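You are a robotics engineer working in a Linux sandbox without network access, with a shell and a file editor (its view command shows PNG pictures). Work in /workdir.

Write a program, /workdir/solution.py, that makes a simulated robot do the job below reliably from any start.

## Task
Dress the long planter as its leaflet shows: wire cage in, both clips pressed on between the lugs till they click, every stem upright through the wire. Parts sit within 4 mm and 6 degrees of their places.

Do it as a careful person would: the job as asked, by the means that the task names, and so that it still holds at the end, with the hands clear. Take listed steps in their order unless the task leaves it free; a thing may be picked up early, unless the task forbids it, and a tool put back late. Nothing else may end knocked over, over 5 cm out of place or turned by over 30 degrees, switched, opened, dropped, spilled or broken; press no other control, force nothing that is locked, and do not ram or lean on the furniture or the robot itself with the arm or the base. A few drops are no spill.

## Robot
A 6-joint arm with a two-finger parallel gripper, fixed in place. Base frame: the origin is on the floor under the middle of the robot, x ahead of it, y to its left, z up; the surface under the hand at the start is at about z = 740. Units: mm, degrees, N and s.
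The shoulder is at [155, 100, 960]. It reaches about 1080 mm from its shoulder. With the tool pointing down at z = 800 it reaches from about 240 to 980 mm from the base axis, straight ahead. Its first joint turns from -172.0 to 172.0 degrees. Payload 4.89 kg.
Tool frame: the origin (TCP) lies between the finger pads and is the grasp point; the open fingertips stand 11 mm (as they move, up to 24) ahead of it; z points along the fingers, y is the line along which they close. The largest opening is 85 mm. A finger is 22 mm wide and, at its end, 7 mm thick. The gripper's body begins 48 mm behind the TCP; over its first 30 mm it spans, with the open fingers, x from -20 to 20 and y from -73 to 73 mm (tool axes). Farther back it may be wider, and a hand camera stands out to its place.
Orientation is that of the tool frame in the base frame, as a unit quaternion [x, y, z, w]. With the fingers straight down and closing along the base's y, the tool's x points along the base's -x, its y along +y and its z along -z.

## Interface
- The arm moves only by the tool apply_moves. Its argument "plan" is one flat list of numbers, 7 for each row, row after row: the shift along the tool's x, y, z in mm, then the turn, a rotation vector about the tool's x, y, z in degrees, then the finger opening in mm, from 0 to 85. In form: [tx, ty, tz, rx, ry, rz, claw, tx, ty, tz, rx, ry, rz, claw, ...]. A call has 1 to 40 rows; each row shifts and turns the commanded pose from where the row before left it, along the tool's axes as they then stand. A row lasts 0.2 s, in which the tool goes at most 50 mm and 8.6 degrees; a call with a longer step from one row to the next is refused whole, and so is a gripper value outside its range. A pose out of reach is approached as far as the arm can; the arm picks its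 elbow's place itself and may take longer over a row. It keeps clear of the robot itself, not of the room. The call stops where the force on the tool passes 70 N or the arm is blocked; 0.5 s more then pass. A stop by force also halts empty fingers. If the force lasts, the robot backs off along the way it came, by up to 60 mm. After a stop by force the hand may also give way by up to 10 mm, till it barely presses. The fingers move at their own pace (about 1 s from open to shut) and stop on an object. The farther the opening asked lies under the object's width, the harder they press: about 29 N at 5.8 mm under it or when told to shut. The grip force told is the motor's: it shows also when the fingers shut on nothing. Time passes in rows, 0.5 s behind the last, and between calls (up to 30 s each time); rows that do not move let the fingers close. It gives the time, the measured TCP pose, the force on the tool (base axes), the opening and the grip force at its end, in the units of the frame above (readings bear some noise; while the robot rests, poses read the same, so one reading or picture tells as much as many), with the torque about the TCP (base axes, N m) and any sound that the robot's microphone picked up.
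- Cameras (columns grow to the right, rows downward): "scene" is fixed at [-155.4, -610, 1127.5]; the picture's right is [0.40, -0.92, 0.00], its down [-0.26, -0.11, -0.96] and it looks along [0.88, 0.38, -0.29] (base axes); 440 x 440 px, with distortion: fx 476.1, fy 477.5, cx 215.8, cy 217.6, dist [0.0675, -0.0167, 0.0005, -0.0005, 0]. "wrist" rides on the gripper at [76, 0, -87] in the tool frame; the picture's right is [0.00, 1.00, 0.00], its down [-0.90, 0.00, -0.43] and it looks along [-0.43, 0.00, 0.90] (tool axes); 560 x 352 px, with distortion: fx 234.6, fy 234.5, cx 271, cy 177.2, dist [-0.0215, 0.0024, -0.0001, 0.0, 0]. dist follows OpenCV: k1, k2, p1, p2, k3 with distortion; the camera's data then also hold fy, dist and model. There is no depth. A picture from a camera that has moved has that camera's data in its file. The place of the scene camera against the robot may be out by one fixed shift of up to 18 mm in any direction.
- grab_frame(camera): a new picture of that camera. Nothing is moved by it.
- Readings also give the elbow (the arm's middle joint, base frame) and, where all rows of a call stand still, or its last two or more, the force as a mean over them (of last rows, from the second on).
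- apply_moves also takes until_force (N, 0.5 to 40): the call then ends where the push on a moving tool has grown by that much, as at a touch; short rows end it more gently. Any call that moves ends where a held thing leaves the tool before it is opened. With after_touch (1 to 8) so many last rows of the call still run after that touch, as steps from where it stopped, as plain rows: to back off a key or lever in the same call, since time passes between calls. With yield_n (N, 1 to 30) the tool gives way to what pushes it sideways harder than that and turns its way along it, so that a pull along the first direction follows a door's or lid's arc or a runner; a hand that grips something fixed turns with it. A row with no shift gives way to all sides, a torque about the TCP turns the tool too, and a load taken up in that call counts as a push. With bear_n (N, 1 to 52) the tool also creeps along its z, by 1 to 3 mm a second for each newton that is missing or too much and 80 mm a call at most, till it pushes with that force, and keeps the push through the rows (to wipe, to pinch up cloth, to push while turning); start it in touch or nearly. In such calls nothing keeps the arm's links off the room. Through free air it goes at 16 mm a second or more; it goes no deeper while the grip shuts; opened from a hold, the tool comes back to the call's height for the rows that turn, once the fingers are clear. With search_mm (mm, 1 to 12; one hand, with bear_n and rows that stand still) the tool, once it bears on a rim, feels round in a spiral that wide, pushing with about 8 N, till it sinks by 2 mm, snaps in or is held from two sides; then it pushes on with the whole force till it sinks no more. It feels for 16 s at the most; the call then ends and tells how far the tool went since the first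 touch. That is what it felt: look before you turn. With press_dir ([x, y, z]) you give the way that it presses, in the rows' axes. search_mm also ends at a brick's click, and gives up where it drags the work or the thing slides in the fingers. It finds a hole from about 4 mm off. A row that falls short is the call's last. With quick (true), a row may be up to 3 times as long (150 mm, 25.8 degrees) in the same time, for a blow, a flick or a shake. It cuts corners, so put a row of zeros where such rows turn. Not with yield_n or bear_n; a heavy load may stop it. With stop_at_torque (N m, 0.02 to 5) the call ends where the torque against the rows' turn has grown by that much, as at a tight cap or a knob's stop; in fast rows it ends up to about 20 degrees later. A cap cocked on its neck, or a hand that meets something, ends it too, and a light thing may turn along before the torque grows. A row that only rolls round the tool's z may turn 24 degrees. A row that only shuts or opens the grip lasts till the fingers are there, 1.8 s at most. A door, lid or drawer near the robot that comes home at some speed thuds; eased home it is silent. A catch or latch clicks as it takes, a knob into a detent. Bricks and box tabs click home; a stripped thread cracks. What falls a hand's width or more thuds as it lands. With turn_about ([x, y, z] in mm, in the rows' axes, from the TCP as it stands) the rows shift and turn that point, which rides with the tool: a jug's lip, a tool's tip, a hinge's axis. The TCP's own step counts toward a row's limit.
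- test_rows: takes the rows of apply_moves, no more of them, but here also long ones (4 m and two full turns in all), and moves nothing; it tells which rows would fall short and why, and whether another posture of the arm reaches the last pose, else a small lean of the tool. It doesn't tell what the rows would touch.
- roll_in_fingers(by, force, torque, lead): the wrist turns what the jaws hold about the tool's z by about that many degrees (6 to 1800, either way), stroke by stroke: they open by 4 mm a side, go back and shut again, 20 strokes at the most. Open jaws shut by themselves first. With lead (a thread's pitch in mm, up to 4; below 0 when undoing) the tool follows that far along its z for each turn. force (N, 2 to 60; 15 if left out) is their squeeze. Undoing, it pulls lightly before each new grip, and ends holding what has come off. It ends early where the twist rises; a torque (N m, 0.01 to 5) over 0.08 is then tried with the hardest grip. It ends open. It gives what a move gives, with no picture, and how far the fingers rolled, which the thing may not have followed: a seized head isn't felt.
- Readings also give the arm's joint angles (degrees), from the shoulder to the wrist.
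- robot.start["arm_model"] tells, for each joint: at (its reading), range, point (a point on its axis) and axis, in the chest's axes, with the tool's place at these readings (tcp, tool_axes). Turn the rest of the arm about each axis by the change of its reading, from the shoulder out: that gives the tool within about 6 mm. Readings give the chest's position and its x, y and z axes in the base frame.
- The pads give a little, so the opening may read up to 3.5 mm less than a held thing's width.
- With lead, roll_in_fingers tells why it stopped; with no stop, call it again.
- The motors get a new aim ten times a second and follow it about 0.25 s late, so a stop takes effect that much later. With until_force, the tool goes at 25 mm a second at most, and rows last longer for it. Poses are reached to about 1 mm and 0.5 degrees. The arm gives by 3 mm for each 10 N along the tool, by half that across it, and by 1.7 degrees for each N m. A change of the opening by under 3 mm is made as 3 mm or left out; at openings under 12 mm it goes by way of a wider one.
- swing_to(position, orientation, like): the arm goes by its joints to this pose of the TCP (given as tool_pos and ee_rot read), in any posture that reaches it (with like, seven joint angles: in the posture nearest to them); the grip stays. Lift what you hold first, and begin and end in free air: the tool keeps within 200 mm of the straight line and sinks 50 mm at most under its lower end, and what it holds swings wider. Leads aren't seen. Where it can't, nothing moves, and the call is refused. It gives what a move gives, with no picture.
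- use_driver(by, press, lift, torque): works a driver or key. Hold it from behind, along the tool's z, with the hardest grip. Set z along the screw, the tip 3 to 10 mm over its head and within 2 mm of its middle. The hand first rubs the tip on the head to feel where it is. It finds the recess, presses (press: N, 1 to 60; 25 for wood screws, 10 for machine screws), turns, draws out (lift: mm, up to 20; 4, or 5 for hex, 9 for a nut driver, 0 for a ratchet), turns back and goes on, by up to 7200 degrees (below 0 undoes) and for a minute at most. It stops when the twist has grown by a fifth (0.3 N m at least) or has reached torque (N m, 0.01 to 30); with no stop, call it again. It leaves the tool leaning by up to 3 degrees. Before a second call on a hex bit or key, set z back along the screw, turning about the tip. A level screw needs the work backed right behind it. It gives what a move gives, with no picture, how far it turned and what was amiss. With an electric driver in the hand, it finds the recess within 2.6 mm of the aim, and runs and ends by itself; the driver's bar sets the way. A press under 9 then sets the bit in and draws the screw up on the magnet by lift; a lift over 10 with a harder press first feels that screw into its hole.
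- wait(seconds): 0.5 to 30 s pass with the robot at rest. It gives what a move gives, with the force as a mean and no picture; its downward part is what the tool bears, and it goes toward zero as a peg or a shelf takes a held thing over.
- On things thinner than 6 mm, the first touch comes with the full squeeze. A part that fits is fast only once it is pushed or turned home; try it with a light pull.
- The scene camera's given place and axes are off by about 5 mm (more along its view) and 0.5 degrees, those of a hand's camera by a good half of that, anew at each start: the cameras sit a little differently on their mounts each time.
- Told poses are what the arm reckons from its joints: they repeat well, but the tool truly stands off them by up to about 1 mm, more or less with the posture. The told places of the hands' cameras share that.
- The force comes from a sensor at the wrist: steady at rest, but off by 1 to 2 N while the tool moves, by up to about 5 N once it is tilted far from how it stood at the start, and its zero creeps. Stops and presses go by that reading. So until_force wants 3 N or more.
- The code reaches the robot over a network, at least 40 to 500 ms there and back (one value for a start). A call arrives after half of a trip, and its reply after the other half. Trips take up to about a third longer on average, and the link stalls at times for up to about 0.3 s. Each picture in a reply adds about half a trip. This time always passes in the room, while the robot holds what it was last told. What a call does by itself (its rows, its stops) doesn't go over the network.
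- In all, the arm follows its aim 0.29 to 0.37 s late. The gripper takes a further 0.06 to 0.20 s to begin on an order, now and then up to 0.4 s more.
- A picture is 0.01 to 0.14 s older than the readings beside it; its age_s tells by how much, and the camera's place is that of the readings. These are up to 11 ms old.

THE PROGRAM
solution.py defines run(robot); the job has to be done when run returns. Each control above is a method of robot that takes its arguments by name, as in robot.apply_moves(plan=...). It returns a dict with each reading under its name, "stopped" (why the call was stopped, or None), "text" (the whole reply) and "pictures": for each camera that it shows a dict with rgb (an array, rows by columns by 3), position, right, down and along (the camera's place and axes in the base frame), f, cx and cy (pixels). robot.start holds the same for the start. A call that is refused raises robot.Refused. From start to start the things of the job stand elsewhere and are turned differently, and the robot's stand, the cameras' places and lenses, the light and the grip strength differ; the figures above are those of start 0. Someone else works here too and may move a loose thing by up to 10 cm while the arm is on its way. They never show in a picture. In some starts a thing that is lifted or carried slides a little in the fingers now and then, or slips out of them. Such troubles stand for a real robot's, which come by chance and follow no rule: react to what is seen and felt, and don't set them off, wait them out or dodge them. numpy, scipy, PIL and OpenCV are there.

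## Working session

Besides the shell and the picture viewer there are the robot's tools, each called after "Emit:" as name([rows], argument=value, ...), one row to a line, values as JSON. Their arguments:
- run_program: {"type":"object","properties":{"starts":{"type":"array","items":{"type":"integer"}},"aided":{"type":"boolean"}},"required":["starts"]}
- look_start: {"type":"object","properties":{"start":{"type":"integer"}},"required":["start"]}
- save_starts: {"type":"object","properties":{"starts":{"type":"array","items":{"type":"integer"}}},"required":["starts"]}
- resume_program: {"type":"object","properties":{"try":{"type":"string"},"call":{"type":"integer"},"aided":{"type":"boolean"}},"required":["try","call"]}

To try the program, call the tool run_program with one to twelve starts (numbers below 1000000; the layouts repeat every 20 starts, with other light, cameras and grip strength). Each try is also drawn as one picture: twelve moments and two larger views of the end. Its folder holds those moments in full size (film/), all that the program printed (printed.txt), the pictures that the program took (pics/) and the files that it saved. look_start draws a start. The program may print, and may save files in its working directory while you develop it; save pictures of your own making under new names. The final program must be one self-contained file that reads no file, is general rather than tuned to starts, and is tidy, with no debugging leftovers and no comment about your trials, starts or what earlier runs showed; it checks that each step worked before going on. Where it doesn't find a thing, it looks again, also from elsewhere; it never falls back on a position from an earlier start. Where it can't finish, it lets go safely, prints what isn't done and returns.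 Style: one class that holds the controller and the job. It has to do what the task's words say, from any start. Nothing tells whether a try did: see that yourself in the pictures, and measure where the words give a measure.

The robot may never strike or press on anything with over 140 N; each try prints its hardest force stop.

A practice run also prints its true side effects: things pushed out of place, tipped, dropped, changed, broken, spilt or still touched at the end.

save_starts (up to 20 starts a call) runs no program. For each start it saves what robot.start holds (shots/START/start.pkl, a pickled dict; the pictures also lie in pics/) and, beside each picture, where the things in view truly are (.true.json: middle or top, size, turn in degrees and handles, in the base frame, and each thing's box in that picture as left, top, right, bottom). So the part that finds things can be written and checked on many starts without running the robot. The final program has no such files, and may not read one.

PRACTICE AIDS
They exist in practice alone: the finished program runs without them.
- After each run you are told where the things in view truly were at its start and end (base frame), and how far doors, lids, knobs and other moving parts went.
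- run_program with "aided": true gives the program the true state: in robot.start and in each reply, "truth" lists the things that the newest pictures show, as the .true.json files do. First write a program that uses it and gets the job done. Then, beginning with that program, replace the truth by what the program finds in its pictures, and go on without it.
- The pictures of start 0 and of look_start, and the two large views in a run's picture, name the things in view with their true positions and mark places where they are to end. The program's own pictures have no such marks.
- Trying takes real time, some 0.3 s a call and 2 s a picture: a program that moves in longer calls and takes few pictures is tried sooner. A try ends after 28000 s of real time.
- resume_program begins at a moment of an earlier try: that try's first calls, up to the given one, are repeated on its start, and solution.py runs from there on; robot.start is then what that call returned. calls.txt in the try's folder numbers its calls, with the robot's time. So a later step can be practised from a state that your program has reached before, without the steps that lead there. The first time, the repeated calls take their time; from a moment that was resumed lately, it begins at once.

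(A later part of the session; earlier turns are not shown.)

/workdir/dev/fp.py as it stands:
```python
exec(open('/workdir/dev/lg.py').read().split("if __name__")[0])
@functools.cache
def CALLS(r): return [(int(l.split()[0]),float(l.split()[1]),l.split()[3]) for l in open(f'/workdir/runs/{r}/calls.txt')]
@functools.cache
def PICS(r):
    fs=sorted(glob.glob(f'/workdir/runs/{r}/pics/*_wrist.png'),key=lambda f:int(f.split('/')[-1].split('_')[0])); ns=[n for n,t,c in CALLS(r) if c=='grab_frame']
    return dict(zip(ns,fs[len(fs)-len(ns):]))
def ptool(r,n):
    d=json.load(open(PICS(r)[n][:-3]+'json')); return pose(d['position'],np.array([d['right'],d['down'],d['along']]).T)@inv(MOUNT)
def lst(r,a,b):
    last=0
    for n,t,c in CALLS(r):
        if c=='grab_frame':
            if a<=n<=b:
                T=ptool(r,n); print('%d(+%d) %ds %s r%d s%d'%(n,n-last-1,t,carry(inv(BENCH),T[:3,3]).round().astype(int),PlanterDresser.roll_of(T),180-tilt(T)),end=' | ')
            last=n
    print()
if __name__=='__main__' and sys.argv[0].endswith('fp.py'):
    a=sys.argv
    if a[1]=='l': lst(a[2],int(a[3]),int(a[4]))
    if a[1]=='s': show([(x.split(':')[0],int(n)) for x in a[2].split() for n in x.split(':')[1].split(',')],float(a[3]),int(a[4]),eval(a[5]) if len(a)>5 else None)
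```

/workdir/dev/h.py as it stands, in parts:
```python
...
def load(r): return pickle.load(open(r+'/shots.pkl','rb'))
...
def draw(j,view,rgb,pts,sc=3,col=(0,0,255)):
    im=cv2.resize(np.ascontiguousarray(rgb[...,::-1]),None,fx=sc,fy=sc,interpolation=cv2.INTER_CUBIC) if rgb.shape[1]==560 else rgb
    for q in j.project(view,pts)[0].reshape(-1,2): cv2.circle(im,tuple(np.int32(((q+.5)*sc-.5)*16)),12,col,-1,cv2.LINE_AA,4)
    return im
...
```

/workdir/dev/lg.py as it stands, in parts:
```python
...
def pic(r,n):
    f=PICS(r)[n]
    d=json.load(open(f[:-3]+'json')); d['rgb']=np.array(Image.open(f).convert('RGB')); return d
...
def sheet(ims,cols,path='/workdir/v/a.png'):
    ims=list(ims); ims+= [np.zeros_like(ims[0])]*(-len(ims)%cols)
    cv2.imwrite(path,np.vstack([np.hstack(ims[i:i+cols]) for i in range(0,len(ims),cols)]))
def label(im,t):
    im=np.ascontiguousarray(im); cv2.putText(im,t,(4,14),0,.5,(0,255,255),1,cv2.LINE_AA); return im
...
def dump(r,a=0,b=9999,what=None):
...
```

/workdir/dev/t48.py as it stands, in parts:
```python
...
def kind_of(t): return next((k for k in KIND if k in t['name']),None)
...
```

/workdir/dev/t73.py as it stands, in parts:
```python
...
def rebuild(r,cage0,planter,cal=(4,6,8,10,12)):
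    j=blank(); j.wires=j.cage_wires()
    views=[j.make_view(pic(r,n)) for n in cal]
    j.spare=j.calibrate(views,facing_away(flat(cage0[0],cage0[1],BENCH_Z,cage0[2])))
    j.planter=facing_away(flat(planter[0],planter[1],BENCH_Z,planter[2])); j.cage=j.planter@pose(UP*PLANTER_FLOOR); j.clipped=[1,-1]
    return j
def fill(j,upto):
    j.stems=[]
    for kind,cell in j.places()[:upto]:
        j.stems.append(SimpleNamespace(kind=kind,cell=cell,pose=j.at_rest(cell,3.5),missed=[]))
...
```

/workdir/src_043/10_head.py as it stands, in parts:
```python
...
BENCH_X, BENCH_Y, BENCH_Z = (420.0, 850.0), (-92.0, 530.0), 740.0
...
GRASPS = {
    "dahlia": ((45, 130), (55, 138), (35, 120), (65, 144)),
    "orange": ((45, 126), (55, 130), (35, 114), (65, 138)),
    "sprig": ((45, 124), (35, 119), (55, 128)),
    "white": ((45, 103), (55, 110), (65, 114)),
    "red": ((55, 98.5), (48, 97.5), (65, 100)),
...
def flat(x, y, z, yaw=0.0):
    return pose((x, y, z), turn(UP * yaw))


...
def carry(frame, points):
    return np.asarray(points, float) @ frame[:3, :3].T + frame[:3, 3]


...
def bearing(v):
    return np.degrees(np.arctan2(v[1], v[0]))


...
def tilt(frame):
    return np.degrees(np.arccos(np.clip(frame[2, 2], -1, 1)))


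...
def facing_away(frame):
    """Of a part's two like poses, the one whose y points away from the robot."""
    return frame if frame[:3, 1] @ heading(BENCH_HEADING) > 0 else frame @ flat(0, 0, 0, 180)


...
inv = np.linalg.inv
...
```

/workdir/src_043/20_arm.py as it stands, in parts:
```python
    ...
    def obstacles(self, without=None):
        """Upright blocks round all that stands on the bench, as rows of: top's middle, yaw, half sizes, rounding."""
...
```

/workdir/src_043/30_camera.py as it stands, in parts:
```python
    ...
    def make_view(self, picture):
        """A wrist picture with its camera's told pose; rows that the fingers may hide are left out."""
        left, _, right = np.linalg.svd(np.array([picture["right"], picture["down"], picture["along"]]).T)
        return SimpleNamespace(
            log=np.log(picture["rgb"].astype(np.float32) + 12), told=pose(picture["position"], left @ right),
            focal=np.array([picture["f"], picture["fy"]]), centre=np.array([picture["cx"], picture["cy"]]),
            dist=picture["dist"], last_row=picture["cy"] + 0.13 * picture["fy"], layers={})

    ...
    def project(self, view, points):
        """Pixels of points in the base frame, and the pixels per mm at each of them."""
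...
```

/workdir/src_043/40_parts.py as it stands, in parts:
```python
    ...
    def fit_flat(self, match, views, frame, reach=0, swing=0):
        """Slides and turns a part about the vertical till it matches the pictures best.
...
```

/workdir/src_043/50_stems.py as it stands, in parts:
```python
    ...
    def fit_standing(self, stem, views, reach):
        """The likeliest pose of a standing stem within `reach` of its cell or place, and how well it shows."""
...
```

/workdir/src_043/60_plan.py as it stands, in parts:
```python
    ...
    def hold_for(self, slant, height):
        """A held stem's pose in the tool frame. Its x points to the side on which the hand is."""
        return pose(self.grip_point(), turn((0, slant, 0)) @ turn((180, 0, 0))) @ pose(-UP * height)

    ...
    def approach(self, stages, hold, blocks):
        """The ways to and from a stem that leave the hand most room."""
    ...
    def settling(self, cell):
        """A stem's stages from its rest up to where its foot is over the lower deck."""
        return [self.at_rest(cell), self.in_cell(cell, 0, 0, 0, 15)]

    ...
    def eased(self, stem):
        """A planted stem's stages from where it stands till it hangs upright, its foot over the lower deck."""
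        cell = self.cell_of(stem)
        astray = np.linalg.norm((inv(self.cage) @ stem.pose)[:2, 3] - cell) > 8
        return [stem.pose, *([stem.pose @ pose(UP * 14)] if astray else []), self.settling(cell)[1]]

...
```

View /workdir/runs/043_start106/film.png

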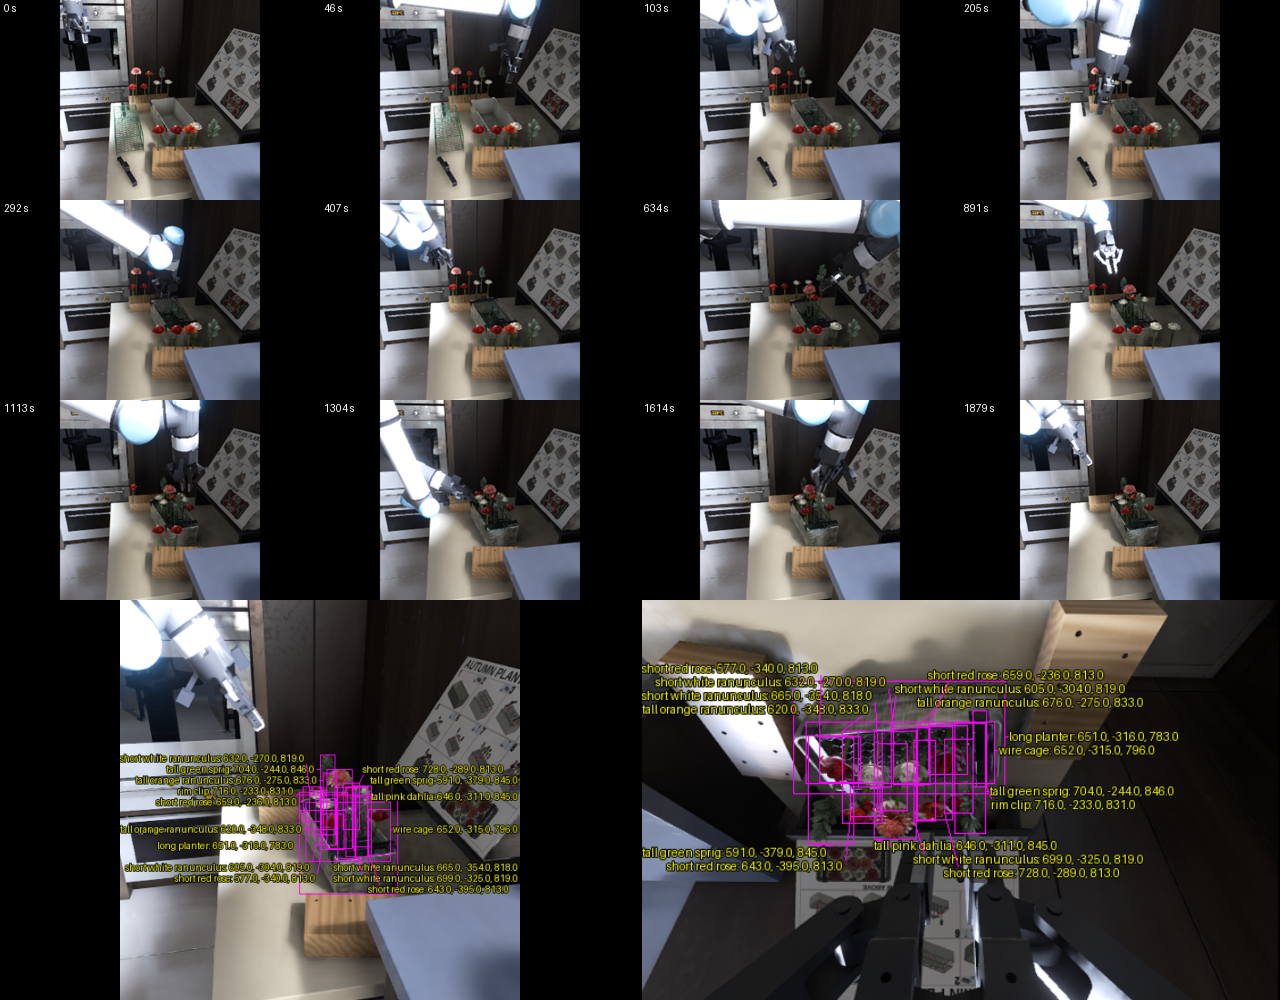

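```bash
cd /workdir; python3 dev/fp.py l 043_start106 399 480; cat > dev/t79.py <<'E'
exec(open('/workdir/dev/t73.py').read())
r='043_start106'
j=rebuild(r,(511,-190,-133),(652,-315,-128.5)); fill(j,13)
j.planter=facing_away(flat(651,-316,BENCH_Z,-128.3))
j.cage=j.fit_flat(j.cage_match,[j.make_view(pic(r,140))],j.cage)[0]
allst=list(j.stems)
s=[x for x in j.stems if x.cell==(22.5,39)][0]
for ns,up in (((250,252),6),((270,273,275),7),((293,295),8),((313,315,318),9),((336,338),10),((355,357),11),((375,378),12),((421,423,425,428),13),((501,503,505,507),13)):
    j.stems=allst[:up]; views=[j.make_view(pic(r,n)) for n in ns]
    f=j.fit_standing(s,views,6); C=inv(j.cage)@f.pose
    print(ns,f.clear,'%.1f'%f.doubt,C[:2,3]-s.cell,'%.1f %d'%(tilt(f.pose),bearing(C[:3,2])))
s.pose=f.pose
j.stands=[]
up=j.eased(s); down=j.settling(s.cell)
for g in GRASPS['white']+((75,118),(85,118),(65,105),(75,108),(85,105),(75,100)):
    h=j.hold_for(*g); a=j.approach(up,h,j.obstacles(s)); b=j.approach(down,h,j.obstacles(s)); print(g,'%.1f %.1f'%(a.room,b.room),getattr(a,'side',None),getattr(b,'side',None))
E
python3 dev/t79.py
```

```text
399(+2) 1330s [718 216 990] r134 s32 | 401(+1) 1335s [709 205 990] r135 s20 | 403(+1) 1340s [613 173 990] r45 s32 | 405(+1) 1347s [614 124 990] r45 s32 | 407(+1) 1353s [751 124 990] r134 s31 | 409(+1) 1361s [603 213 990] r45 s32 | 411(+1) 1367s [647 325 990] r-59 s19 | 413(+1) 1374s [702 203 990] r-104 s19 | 415(+1) 1379s [583 150 991] r0 s32 | 417(+1) 1385s [594 252 990] r44 s32 | 419(+1) 1391s [759 274 989] r149 s32 | 421(+1) 1398s [697 115 990] r74 s32 | 423(+1) 1402s [619 193 990] r15 s32 | 425(+1) 1410s [720 134 990] r134 s31 | 428(+2) 1421s [698 309 989] r-120 s32 | 430(+1) 1427s [530 213 991] r0 s32 | 432(+1) 1434s [671 105 990] r104 s31 | 443(+10) 1472s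 [720 133 990] r134 s32 | 446(+2) 1483s [697 309 990] r-119 s31 | 448(+1) 1490s [664 362 990] r-59 s32 | 450(+1) 1495s [641 187 990] r44 s32 | 452(+1) 1504s [688 226 989] r149 s20 | 454(+1) 1514s [637 367 990] r-89 s31 | 456(+1) 1518s [687 285 990] r-149 s20 | 458(+1) 1525s [528 227 990] r14 s32 | 460(+1) 1535s [700 121 989] r59 s20 | 462(+1) 1541s [646 263 989] r-44 s32 | 464(+1) 1545s [670 161 990] r14 s20 | 466(+1) 1550s [732  57 990] r89 s32 | 477(+10) 1582s [766 121 990] r120 s20 | 479(+1) 1587s [648  92 991] r45 s31 | 
(250, 252) True 0.8 [3.92 0.67] 4.5 -102
(270, 273, 275) True 2.0 [-3.16 -4.36] 3.5 -32
(293, 295) False 44.8 [0.25 2.24] 6.4 -83
(313, 315, 318) False 9.3 [-0.17  0.92] 5.9 -69
(336, 338) False 44.8 [0.12 1.43] 3.4 -77
(355, 357) False 17.7 [5.25 2.24] 5.3 -107
(375, 378) False 63.2 [-0.03  1.23] 0.2 177
(421, 423, 425, 428) False 3.4 [-4.26 -4.93] 3.7 -20
(501, 503, 505, 507) False 8.4 [0.61 1.31] 2.1 -31
(45, 103) -12.7 -13.1 0 224
(55, 110) -14.9 -13.7 260 234
(65, 114) -17.3 -14.0 228 226
(75, 118) -17.4 -17.3 226 210
(85, 118) -19.1 -18.1 50 52
(65, 105) -17.0 -16.2 228 224
(75, 108) -19.7 -17.5 176 224
(85, 105) -19.0 -19.1 50 200
(75, 100) -18.4 -18.9 186 200
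```

```bash
cd /workdir; cat > dev/t80.py <<'E'
import glob,pickle,collections,numpy as np
C=collections.defaultdict(collections.Counter)
for d in sorted(glob.glob('/workdir/runs/0[23]*/log.pkl')):
    L=pickle.load(open(d,'rb')); seen=set()
    for e in L[::3]:
        T=e['truth'] or []
        P=[t for t in T if 'planter' in t['name']]
        if not P or 'stands_well' not in e['where']: continue
        for t in T:
            k=t['name'].split()[-2] if t['name'].split()[0] in('tall','short') else None
            if k and t['tilt']<12 and np.hypot(*(np.array(t['centre'][:2])-P[0]['centre'][:2]))<100:
                key=(k,tuple(t['centre']),t['tilt'])
                if key not in seen: seen.add(key); C[k,int(t['centre'][2])][t['tilt']]+=1
for k in sorted(C):
    if sum(C[k].values())>1: print(k,sorted(C[k].items()))
E
python3 dev/t80.py
```

```text
('green', 844) [(8, 12), (9, 10)]
('green', 845) [(2, 6), (3, 42), (4, 76), (5, 23), (6, 11), (7, 16), (8, 21), (9, 5)]
('green', 846) [(1, 1), (2, 15), (3, 29), (4, 8)]
('orange', 832) [(9, 5)]
('orange', 833) [(1, 7), (2, 34), (3, 88), (4, 44), (5, 36), (6, 18), (7, 15), (8, 41), (9, 19)]
('pink', 844) [(8, 9), (9, 3)]
('pink', 845) [(1, 4), (2, 11), (3, 53), (4, 40), (5, 10), (6, 4), (7, 2), (8, 8)]
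('red', 813) [(1, 6), (2, 41), (3, 70), (4, 62), (5, 30), (6, 44), (7, 29), (8, 39), (9, 8)]
('white', 818) [(5, 4), (6, 51), (7, 44), (8, 49), (9, 18)]
('white', 819) [(1, 10), (2, 43), (3, 96), (4, 76), (5, 38), (6, 2)]
('white', 825) [(10, 1), (11, 1)]
```

```bash
cd /workdir; cat > dev/t81.py <<'E'
exec(open('/workdir/dev/t73.py').read())
r='043_start106'
j=rebuild(r,(511,-190,-133),(652,-315,-128.5)); fill(j,13)
j.planter=facing_away(flat(651,-316,BENCH_Z,-128.3))
j.cage=j.fit_flat(j.cage_match,[j.make_view(pic(r,140))],j.cage)[0]
ims=[]
for n in (250,252,293,336,338,375,417,419,421,423,452,460):
    v=j.make_view(pic(r,n)); P=carry(j.cage,[(22.5,39,z) for z in (0,10,73,137)])
    rgb=(255*(pic(r,n)['rgb']/255.)**0.55).astype(np.uint8)
    im=draw(j,v,rgb,P,col=(0,255,255))
    c=(j.project(v,P[2])[0]*3).astype(int); x,y=np.clip(c-170,0,(1680-340,1056-340)); ims.append(label(im[y:y+340,x:x+340],str(n)))
sheet(ims,4)
E
python3 dev/t81.py
```

```text
(no output)
```

View /workdir/v/a.png

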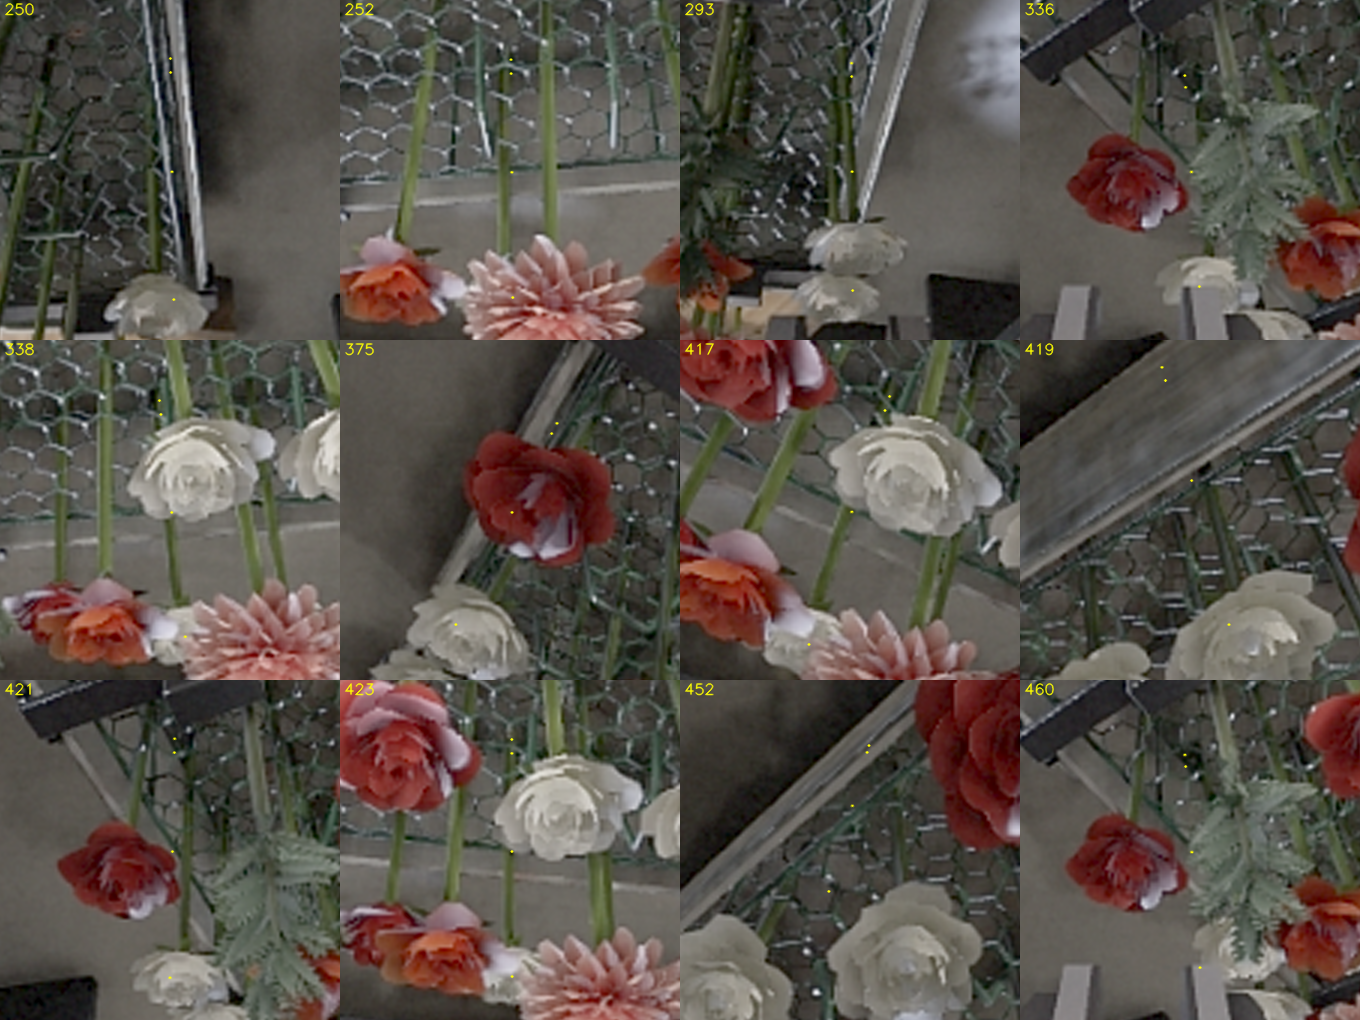

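```bash
cd /workdir; cat dev/t48.py | head -30; cat > dev/t82.py <<'E'
exec(open('/workdir/dev/t48.py').read().split("if __name__")[0])
rows=[]
for d in sorted(glob.glob('/workdir/runs/0[23]*/log.pkl')):
    r=d.split('/')[-2]
    if int(r[:3])<24 or r[:3]=='038': continue
    L=pickle.load(open(d,'rb'))
    if not L[0].get('truth'): continue
    # first accepted measure of each cell: state at the next stem's first call
    done={}
    for i,e in enumerate(L[:-1]):
        if 'stands_well' in e['where'] and 'stands_well' not in L[i+1]['where'] and 'reset' not in L[i+1]['where']:
            st=pickle.loads(L[i+1]['state']); P=[s for s in st['stems'] if s.cell]
            if not P or P[-1].cell in done: continue
            s=P[-1]; C=inv(st['cage'])@s.pose
            def true_at(k):
                for e2 in L[k::-1][:12]:
                    c=[t for t in e2['truth'] or [] if kind_of(t)==s.kind and np.linalg.norm(carry(inv(st['cage']),t['centre'])[:2]-s.cell)<14]
                    if c: return c[0]
            a,b=true_at(i),true_at(len(L)-1)
            done[s.cell]=1
            if a and b: rows.append((r,s.kind,s.cell,C[:2,3]-s.cell,tilt(C),bearing(C[:3,2]),a['tilt'],b['tilt'],carry(inv(st['cage']),a['centre'])[:2]-s.cell,carry(inv(st['cage']),b['centre'])[:2]-s.cell,a['centre'][2],b['centre'][2]))
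pickle.dump(rows,open('/tmp/rows.pkl','wb'))
print(len(rows))
import collections
for lo,hi in ((0,2.5),(2.5,3.5),(3.5,4),(4,4.5),(4.5,5.1),(5.1,9)):
    S=[x for x in rows if lo<=x[4]<hi]
    print(lo,hi,len(S),'then',sorted(collections.Counter(x[6] for x in S).items()),'end',sorted(collections.Counter(x[7] for x in S).items()))
for x in rows:
    if (x[7]>=6 or x[6]>=6) and x[0][:2]=='02' or x[0][:3] in('030','031') and x[7]>=6: print(x[0],x[1][0],np.array(x[2]),x[3].round(1),'%.1f %d'%x[4:6],x[6],x[7],x[8].round(),x[9].round())
E
python3 dev/t82.py
```

```text
# groups of stray views with the truth of the unknown stems
exec(open('/workdir/dev/lg.py').read())
KIND={'dahlia':'dahlia','orange':'orange','sprig':'sprig','white':'white','red':'red'}
LEN={'dahlia':199,'orange':175,'sprig':200,'white':145,'red':135}
def kind_of(t): return next((k for k in KIND if k in t['name']),None)
def groups(r,tag):
    out=[];cur=[]
    for e in LOG(r):
        if e['call']=='grab_frame' and tag in e['where'].split('<')[:3]:
            cur.append(e)
            if len(cur)==4: out.append(cur);cur=[]
        elif tag not in e['where'] and cur: out.append(cur);cur=[]
    return out
def unknown(r,g):
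    j=state(g[0]); known=[carry(s.pose,UP*LEN[s.kind]/2) for s in j.stems]; u=[]
    for e in g:
        for t in e['truth'] or []:
            k=kind_of(t)
            if k and min([np.linalg.norm(c-t['centre']) for c in known]+[99])>14 and all(np.linalg.norm(np.array(t['centre'])-x['centre'])>3 for x in u): u.append(t)
    return u
if __name__=='__main__' and sys.argv[0].endswith('t48.py'):
  for r in sys.argv[1:]:
    last=None
    for g in groups(r,'sweep_bench'):
        u=unknown(r,g); s='; '.join('%s %s t%d'%(kind_of(t),carry(inv(BENCH),t['centre']).round().astype(int),t['tilt']) for t in u)
        if s!=last: print(r[-2:],g[0]['n'],s)
        last=s
446
0 2.5 112 then [(1, 15), (2, 64), (3, 29), (4, 4)] end [(1, 11), (2, 51), (3, 32), (4, 6), (5, 3), (6, 5), (7, 2), (8, 2)]
2.5 3.5 224 then [(2, 20), (3, 145), (4, 59)] end [(2, 18), (3, 118), (4, 66), (5, 6), (6, 6), (8, 7), (9, 2), (67, 1)]
3.5 4 55 then [(2, 2), (3, 13), (4, 38), (5, 2)] end [(2, 2), (3, 14), (4, 34), (5, 3), (9, 1), (65, 1)]
4 4.5 35 then [(3, 1), (4, 26), (5, 8)] end [(2, 1), (3, 3), (4, 18), (5, 12), (7, 1)]
4.5 5.1 18 then [(4, 4), (5, 13), (6, 1)] end [(4, 1), (5, 12), (6, 5)]
5.1 9 2 then [(5, 1), (8, 1)] end [(5, 1), (8, 1)]
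024_start23 s [90.  0.] [-0.9  0.5] 4.5 -87 5 6 [ 0. -5.] [-0. -7.]
024_start25 s [90.  0.] [-0.4 -1.4] 2.5 -93 2 7 [ 0. -5.] [-7.  6.]
024_start25 w [-22.5  39. ] [-0.5  1.7] 2.3 87 3 6 [0. 4.] [-1. -6.]
024_start25 w [22.5 39. ] [-0.2  2.2] 2.0 125 2 6 [-1.  4.] [-4. -3.]
024_start35 o [45.  0.] [ 0.6 -2.4] 1.4 -86 1 7 [ 0. -4.] [-6.  6.]
024_start35 w [22.5 39. ] [-2.6  5.5] 7.6 -51 8 8 [ 3. -2.] [ 3. -2.]
024_start36 w [22.5 39. ] [-2.7 -1. ] 4.7 67 5 6 [-0.  6.] [-0.  6.]
025_start40 o [-45.   0.] [ 0.8 -0.7] 3.3 -101 3 6 [-1. -7.] [-6. -2.]
025_start41 d [0. 0.] [-0.9 -0.2] 3.2 -101 3 8 [-2. -6.] [-3. 13.]
025_start44 d [0. 0.] [-0.3 -1. ] 3.0 -87 3 8 [ 0. -6.] [1. 9.]
025_start44 o [-45.   0.] [ 1.3 -1.2] 3.4 -113 3 8 [-1. -5.] [-2.  7.]
025_start44 s [-90.   0.] [ 0.1 -1.3] 3.0 -94 3 6 [ 2. -5.] [-3.  7.]
025_start46 d [0. 0.] [ 0.5 -1.4] 2.8 -105 3 8 [-1. -6.] [-8. -3.]
025_start46 o [45.  0.] [ 0.3 -0.8] 3.4 -98 3 67 [-1. -5.] [5. 0.]
025_start46 w [22.5 39. ] [ 2.6 -1.2] 4.1 119 3 7 [-0.  5.] [-4. -2.]
025_start47 o [45.  0.] [0.7 0.5] 4.0 -113 4 65 [-0. -6.] [-2. -5.]
025_start47 s [-90.   0.] [ 0.1 -2.1] 2.2 -113 2 6 [ 3. -5.] [10.  5.]
025_start49 o [-45.   0.] [ 0.5 -2.3] 2.6 -119 3 8 [-2. -5.] [-3.  4.]
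025_start49 s [-90.   0.] [ 1.8 -2.4] 2.9 -135 4 9 [-0. -5.] [ 4. 11.]
025_start49 s [90.  0.] [-0.  -1.3] 3.0 -86 3 9 [-2. -3.] [-5.  6.]
025_start49 w [-22.5  39. ] [-2.4 -0.3] 3.8 53 4 9 [-0.  5.] [ 7. -2.]
025_start49 w [ 22.5 -39. ] [-1.1 -1.8] 3.2 -75 4 6 [-1. -4.] [4. 1.]
026_start54 w [-22.5  39. ] [1.5 1.7] 2.4 119 2 6 [-0.  4.] [-3. -4.]
026_start57 o [-45.   0.] [-0.2 -2. ] 2.3 -80 2 6 [-0. -6.] [-5.  4.]
026_start57 w [22.5 39. ] [2.2 1.7] 5.0 176 5 6 [-4.  2.] [-4.  4.]
026_start57 r [ 67.5 -39. ] [ 0.3 -2.3] 4.6 114 6 6 [-1.  3.] [-1.  3.]
```

```bash
cd /workdir && cmp solution.py final_043.py && echo same && wc -l solution.py && awk 'length>120' solution.py | wc -l && python3 -m py_compile solution.py && grep -n -i -E "debug|open\(|start [0-9]|trial|truth" solution.py | head
```

```text
same
1691 solution.py
0
605:        trials = [frame @ flat(x, y, 0, yaw) for x in shifts for y in shifts for yaw in yaws]
606:        frame = max(trials, key=lambda trial: match(views, trial, 1.2))
697:        def ratings(trial, blur):
698:            points = carry(trial, heights[:, None] * UP)
699:            return seen * [self.shaft_rating(view, points, trial[:3, 2], blur) for view in views]
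701:        def score(trial, blur):
702:            return ratings(trial, blur).sum() - oddity(trial[:3, 3], trial[:3, 2])
875:        def shown(trial):
876:            return sorted(self.head_rating(view, trial, stem.kind) or 0 for view in views)[-2]
879:        for trial in (stem.pose, fitted, max(leans, key=shown)):
```

```bash
cd /workdir && cat src/90_run.py src/80_plant.py
```

```text
    # ------------------------------------------------------------------ the job

    def lying_place(self):
        """The held stem's pose as it lies on the free spot, turned so that the hand has room to lay it there."""
        points, blocks = self.hand_points(STEM_WIDTH), self.obstacles()

        def room(place):
            tools = [self.bring(shifted(place, UP * rise)) for rise in (20, 65, 110)]
            return min(10, *(self.clearance(tool, points, blocks) - 99 * (not self.in_reach(tool)) for tool in tools))

        return max((self.spare @ flat(0, 0, 0, yaw) @ pose((shift, 0, 0)) @ LAID_DOWN
                    for shift in (0, 25, 50) for yaw in (0, 180, 15, 165)), key=room)

    def put_down(self):
        """Frees the hand: a part goes back to where it was taken, and a stem is laid on the free spot."""
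        if self.held and self.gap > 2:
            home = self.lying_place() if self.astray else self.held.home
            self.ferry(shifted(self.tool, UP * CARRY_LIFT), self.bring(shifted(home, UP * 110)))
            any(self.feel([self.bring(shifted(home, UP * rise))], pace, 4) for rise, pace in ((15, 5), (-5, 1.5)))
            if self.astray:
                self.astray.pose = home
        elif self.held:
            self.dropped = self.tool @ self.held.hold
            if self.astray and self.over_planter(self.dropped[:3, 3]):
                self.astray.pose = self.dropped @ pose(-UP * self.height_over(self.cage))
        if self.opening == 0:
            self.let_go()

    def persist(self, name, step, *arguments):
        """Tries a step till it has worked, a few times at most. Tells whether it has."""
        for _ in range(6):
            try:
                return step(*arguments) is not False
            except (RuntimeError, self.robot.Refused) as trouble:
                print(f"{name}: {trouble}")
            try:
                self.put_down()
            except (RuntimeError, self.robot.Refused):
                self.grip(self.gap + 15)
        return False

    def places(self):
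        """The kinds and cells in the leaflet's order, from the end nearer to the easel, while there is most room."""
        side = np.sign(heading(BENCH_HEADING) @ self.planter[:3, 0]) or 1.0
        return [(kind, (side * x + 0.0, y)) for kind, cells in LEAFLET for x, y in cells]

    def take_stock(self):
        self.survey_stems()
        self.note_stands()

    def dress(self):
        """Goes through the leaflet, then over the stems again till none had to be touched. Gives what is not done."""
        steps = [("finding the cage", self.learn_camera), ("setting the cage in", self.set_cage),
                 ("finding the stems", self.take_stock),
                 ("the first clip", lambda: self.set_clip(1)), ("the second clip", lambda: self.set_clip(-1)),
                 ("finding the planter", self.locate_planter)]
        for index, (name, step) in enumerate(steps):
            if not self.persist(name, step):
                return [name for name, _ in steps[index:]] + ["all stems"]
        places = {f"the {kind} stem at {cell[0]:g}, {cell[1]:g}": (kind, cell) for kind, cell in self.places()}
        done = dict.fromkeys(places, False)
        for share in (0.85, 0.97, 0.97):
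            reaches = self.reaches
            for name, place in places.items():
                if self.reply["time_s"] < PATIENCE:
                    done[name] = self.persist(name, self.plant, *place, share)
            if self.reaches == reaches:
                break
        return [name for name in places if not done[name]]

    def run(self):
        undone = self.dress()
        self.persist("clearing the hand", lambda: self.move(self.lifted(self.raised(self.tool), 50)))
        print(f"Not done: {'; '.join(undone)}." if undone else "The planter is dressed.")


def run(robot):
    PlanterDresser(robot).run()

    # ------------------------------------------------------------------ planting

    def survey_stems(self):
        """Finds the stems that wait at either end of the planter. While some lack, it looks again from elsewhere."""
        self.stems = [stem for stem in self.stems if stem.cell]
        for swing, end in itertools.product((0, 20, -20), (1, -1)):
            middle = carry(BENCH, (np.mean(BENCH_X) + 15, np.mean(BENCH_Y) + 220 * end, 860))
            views = [self.look(middle, BENCH_HEADING + end * (roll + swing), slant, 290)
                     for roll, slant in ((10, 40), (50, 45), (90, 50))]
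            for stem in sorted(self.stems_in(views, middle), key=lambda stem: -stem.score):
                midway = pose(UP * 80)
                apart = all(distance(stem.pose @ midway, other.pose @ midway) > 25 for other in self.stems)
                # A faint stem may be made up of the shafts of others, so it has to show without those.
                if apart and (stem.score > 0.3 or self.fit_standing(stem, views, 2).doubt < 4):
                    self.stems.append(stem)
            if all(sum(stem.kind == kind for stem in self.stems) >= len(cells) for kind, cells in LEAFLET):
                break
        print("stems", "".join(stem.kind[0] for stem in self.stems))  # debug

    def note_stands(self):
        """Takes the stands to lie round the feet of the stems that wait at either end."""
        for end in (1, -1):
            feet = [stem.pose[:2, 3] for stem in self.stems
                    if not stem.cell and end * (inv(self.planter) @ stem.pose)[0, 3] > 0]
            if feet:
                centre, size, yaw = cv2.minAreaRect(np.float32(feet))
                half = np.array(size) / 2 + STAND_MARGIN
                self.stands.append((*centre, BENCH_Z + STAND_TOP, np.radians(yaw), *half, 0))

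    def waiting(self, kind):
        return [stem for stem in self.stems if stem.kind == kind and not stem.cell]

    def withdraw(self, stem):
        """Counts a stem as lost till it stands in a cell."""
        self.stems = [other for other in self.stems if other is not stem]
        self.astray = stem

    def recover(self, stem):
        """Looks for a lost stem where it was last known to be, then all over the bench. Tells whether it is found."""
        self.searches += 1
        if self.searches > MOST_SEARCHES:
            return False
        near, last, stem.cell = self.tool[:3, 3], stem.pose, None
        if last is not None and (tilt(last) > 9 or self.over_planter(last[:3, 3])):
            stem.pose = self.find_stray(stem.kind, near, [last @ pose(UP * 70)])
        elif last is None or np.hypot(*(last[:3, 3] - near)[:2]) > 90 or not self.measure_stem(stem):
            stem.pose = self.find_stray(stem.kind, near, [])
        self.astray = None if stem.pose is None else stem
        return stem.pose is not None

    def choose_for(self, stems, cell):
        return self.choose(stems, GRASPS[stems[0].kind], self.drawn_out, lambda stem: self.let_in(stem.kind, cell))

    def next_stem(self, kind, cell):
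        """A stem of this kind, freshly measured, or None. One that has just got lost comes first."""
        lost, self.astray = self.astray, None
        if lost and lost.kind == kind:
            planted = lost.cell == cell
            if len(lost.missed) < 4 and self.recover(lost):
                return lost
            if planted:
                # It may still stand there unseen, so no other stem is brought to its cell.
                lost.pose, lost.cell = self.at_rest(cell, 3.5), cell
                self.stems.append(lost)
                return None
        for surveyed in (False, True):
            if surveyed:
                self.take_stock()
            if self.waiting(kind):
                stem = self.choose_for(self.waiting(kind), cell)[0]
                if self.measure_stem(stem):
                    return stem
        lost = SimpleNamespace(kind=kind, pose=None, cell=None, missed=[])
        return lost if self.recover(lost) else None

    def fetch(self, stem, cell):
        """Takes a stem for a cell. A fallen one that cannot be held that way is taken to be laid down in the open."""
        _, grasp, rooms = self.choose_for([stem], cell)
        cramped = rooms[0] < 2 and tilt(stem.pose) > 9
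        if cramped:
            _, grasp, _ = self.choose([stem], GRASPS[stem.kind] + RESCUE_GRASPS, self.drawn_out)
        self.take_stem(stem, grasp, self.drawn_out(stem))
        if cramped:
            raise RuntimeError("the fallen stem has to be laid down first")

    def take_stem(self, stem, grasp, stages):
        """Takes a stem by its shaft and leads it through the stages. Gives the side from which the hand holds it."""
        stem.missed.append(grasp)
        way = self.way_for(stages, self.hold_for(*grasp), stem)
        print(stem.kind[0], grasp, "room %.0f" % way.room, end=" ")  # debug
        self.reaches += 1
        self.opening = PARTED
        self.travel(way.leaving[-1])
        if self.feel(way.leaving[-2:1:-1], 20, 6):
            raise RuntimeError("something is in the way of the stem")
        if not self.feel(way.leaving[1::-1], 4, 6) or distance(self.tool, way.leaving[0]) < GRIP_DEPTH - 1:
            hold = inv(self.tool) @ standing(stem.pose[:3, 3], stem.pose[:3, 2], way.side)
            hold[1, 3] = 0.0
            self.grip(0)
            if abs(self.gap - STEM_WIDTH) < 2:
                stem.missed.pop()
                self.withdraw(stem)
                self.held = SimpleNamespace(hold=hold, points=stem_points(stem.kind), planned=self.hold_for(*grasp),
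                                            grip=carry(hold, UP * grasp[1]) * (1, 0, 1))
                self.move(*way.carrying[1:], pace=8 if stem.cell else 15)
                return way.side
        print("gap", self.gap)  # debug
        self.grip(PARTED)
        self.move(*way.leaving[1:], pace=15)
        raise RuntimeError("the fingers missed the stem")

    def foot_rating(self, view, feet, grip):
        """How much the picture looks like the dark end of a shaft that runs from the grip to each of these feet."""
        axes = unit(grip - feet)
        points = feet[..., None, :] + axes[..., None, :] * np.arange(4, 30, 3)[:, None]
        reach = self.project(view, points)[1] * (STEM_RADIUS + 1) + 1
        left, on, right = self.across(view, "red", 1.5, points, axes[..., None, :], reach)
        pixels = self.project(view, feet)[0]
        way = unit(self.project(view, feet + axes)[0] - pixels)
        beyond, within = self.sample(view, "red", 1.0, np.stack([pixels - way, pixels + way]))
        return np.mean((left + right) / 2 - on, -1) + beyond - within

    def on_free_spot(self):
        """The held stem's pose on the free spot. It leans along the bench, not towards its edge."""
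        points, blocks = self.bulk(), self.obstacles()
        rolls = sorted((75, -75, 45, -45), key=lambda roll: abs(roll - self.roll_of(self.tool)))
        for roll, depth in itertools.product(rolls, (35, 15, -5, -25)):
            facing = BENCH_HEADING + roll
            foot = self.spare[:3, 3] + BENCH[:3, 0] * depth - heading(facing) * 50
            stem = standing(foot, leaning(facing, GAUGE_LEAN), facing + 180)
            tool = self.bring(stem)
            aloft = carry(tool, points)[:, 2] > BENCH_Z + 20
            if self.in_reach(tool) and self.clearance(tool, points[aloft], blocks) > 18:
                return stem
        raise RuntimeError("there is no room for the hand at the free spot")

    def gauge_stem(self):
        """Finds the held stem's foot: how low it is by a touch on the free spot, and where from a picture."""
        spot = self.on_free_spot()
        self.ferry(self.bring(spot @ pose(UP * (MOST_SLIDE + 8))))
        if not any(self.feel([self.bring(spot @ pose(UP * rise))], pace, 3) for rise, pace in ((4, 1.2), (-25, 0.6))):
            raise RuntimeError("the stem is not in the fingers")
        touched = self.tool @ self.held.hold
        print("slid %.1f" % ((BENCH_Z - touched[2, 3]) / touched[2, 2]), end=" ")  # debug
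        self.held.hold = self.held.hold @ pose(UP * (BENCH_Z - touched[2, 3]) / touched[2, 2])
        self.move(shifted(self.tool, UP * 10), pace=5)
        self.sight_foot(self.snap())

    def sight_foot(self, view):
        """Finds how the held stem has swung in the fingers, unless its foot lies beyond the picture's edge."""
        stem, grip = self.tool @ self.held.hold, carry(self.tool, self.held.grip)
        level = flat(*stem[:3, 3], bearing(stem[:3, 0]))
        if self.in_sight(view, self.project(view, carry(level, (6, 0, 0)))[0]) < 1:
            print("foot unseen", end=" ")  # debug
            return
        offsets = np.dstack([*np.mgrid[-40:40.1:0.25, -6:6.1:0.25], np.zeros((321, 49))])
        ratings = self.foot_rating(view, carry(level, offsets), grip)
        if ratings.max() < 0.3:
            raise RuntimeError("the stem's foot is not to be seen")
        offset = offsets[np.unravel_index(ratings.argmax(), ratings.shape)] + (FOOT_BLUR, 0, 0)
        print("gauge %.1f" % ratings.max(), offset[:2], end=" ")  # debug
        # Where the stem has not slid, the picture and the measure before the grasp are equally good.
        if abs(offset[0]) < 3:
            offset[0] /= 2
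        foot = carry(level, offset)
        self.held.hold = inv(self.tool) @ standing(foot, grip - foot, bearing(level[:3, 0]))

    def lower_stem(self, stem, cell, stages, side):
        """Leads the held stem down its stages without touching the wire, and lets go just over the floor.

        If something is in the way, it goes back up instead. Tells whether the stem is in.
        """
        carrying, leaving = self.ways(stages, self.held.hold, side)[0], self.ways(stages, self.held.planned, side)[1]
        if any(tool is None for tool in carrying + leaving):
            raise RuntimeError("the cell is out of reach")
        if not self.feel(carrying[:0:-1] + [shifted(carrying[0], UP * 4)], 3, 4):
            self.feel([shifted(carrying[0], UP * 0.3)], 0.6, 3)
        print((inv(self.cage) @ self.tool @ self.held.hold)[:3, 3] - (inv(self.cage) @ self.at_rest(cell))[:3, 3], end=" ")  # debug
        if self.height_over(self.cage) > 6:
            way_up = self.ways(self.let_in(stem.kind, cell), self.held.hold, side)[0]
            self.move(*[tool for tool in way_up if tool is not None and tool[2, 3] > self.tool[2, 3] + 3], pace=8)
            return False
        self.grip(PARTED)
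        stem.pose, stem.cell, self.astray = self.at_rest(cell, 3.5), cell, None
        self.stems.append(stem)
        # If the stem has slid, the fingers first go down its shaft, so as not to drag its head along.
        self.move(*leaving[int(self.tool[2, 3] < leaving[0][2, 3] + 2):], pace=15)
        return True

    def set_stem(self, stem, cell):
        """Brings the held stem into its cell. It is gauged first if it had fallen, or if it did not go in."""
        doubtful = tilt(stem.pose) > 9
        for tries in range(4):
            if doubtful:
                self.gauge_stem()
            way = self.way_for(self.let_in(stem.kind, cell), self.held.planned)
            self.ferry(self.lifted(self.bring(way.carrying[-1] @ self.held.planned), 15))
            there = self.cage_in_place([self.snap()])
            print("room %.0f" % way.room, "%d/%d" % self.passing_lean(stem.kind, cell), end=" ")  # debug
            if not there and not tries:
                self.locate_planter()
            elif self.lower_stem(stem, cell, self.let_in(stem.kind, cell), way.side):
                return
            else:
                doubtful = True
        raise RuntimeError("the stem does not go through the wire")

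    def reset_stem(self, stem):
        """Sets a planted stem anew, if the hand has room: within its cell, or by way of the open from another."""
        cell = stem.cell
        in_cell = np.allclose(self.cell_of(stem), cell)
        up = self.eased(stem) if in_cell else self.drawn_out(stem)
        down = self.settling(cell) if in_cell else self.let_in(stem.kind, cell)
        _, grasp, rooms = self.choose([stem], GRASPS[stem.kind], lambda _: up, lambda _: down)
        print("reset", in_cell, "%.0f" % min(rooms), end=" ")  # debug
        if min(rooms) < -2:
            return False
        side = self.take_stem(stem, grasp, up)
        if not (in_cell and self.lower_stem(stem, cell, down, side)):
            self.set_stem(stem, cell)
        return True

    def stands_well(self, stem, share):
        """Whether a planted stem is seen upright in its cell, within this share of what is allowed."""
        def well():
            foot = (inv(self.cage) @ stem.pose)[:2, 3]
            return np.linalg.norm(foot - stem.cell) < share * MOST_OFF and tilt(stem.pose) < share * MOST_TILT

        views = self.measure_stem(stem, well)
        if not views:
            self.locate_planter()
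            views = self.measure_stem(stem, well)
        if not views:
            self.withdraw(stem)
            raise RuntimeError("the stem is not in its cell")
        self.cage_in_place(views)
        print("=>", stem.kind[0], len(views), (inv(self.cage) @ stem.pose)[:2, 3] - stem.cell, "%.1f" % tilt(stem.pose), "%d" % bearing((inv(self.cage) @ stem.pose)[:3, 2]), well())  # debug
        return well()

    def plant(self, kind, cell, share):
        """Sees to it that a stem stands in the cell, and sets it anew till it stands well. Tells whether it does."""
        stem = next((stem for stem in self.stems if stem.cell == cell), None)
        if stem is None:
            stem = self.next_stem(kind, cell)
            if stem is None:
                return False
            if self.threaded(stem) and tilt(stem.pose) < 15 and np.allclose(self.cell_of(stem), cell):
                stem.cell, self.astray = cell, None
                self.stems.append(stem)
            else:
                self.fetch(stem, cell)
                self.set_stem(stem, cell)
        for resets in range(3):
            if self.stands_well(stem, share):
                return True
            if resets == 2 or not self.reset_stem(stem):
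                return False
```

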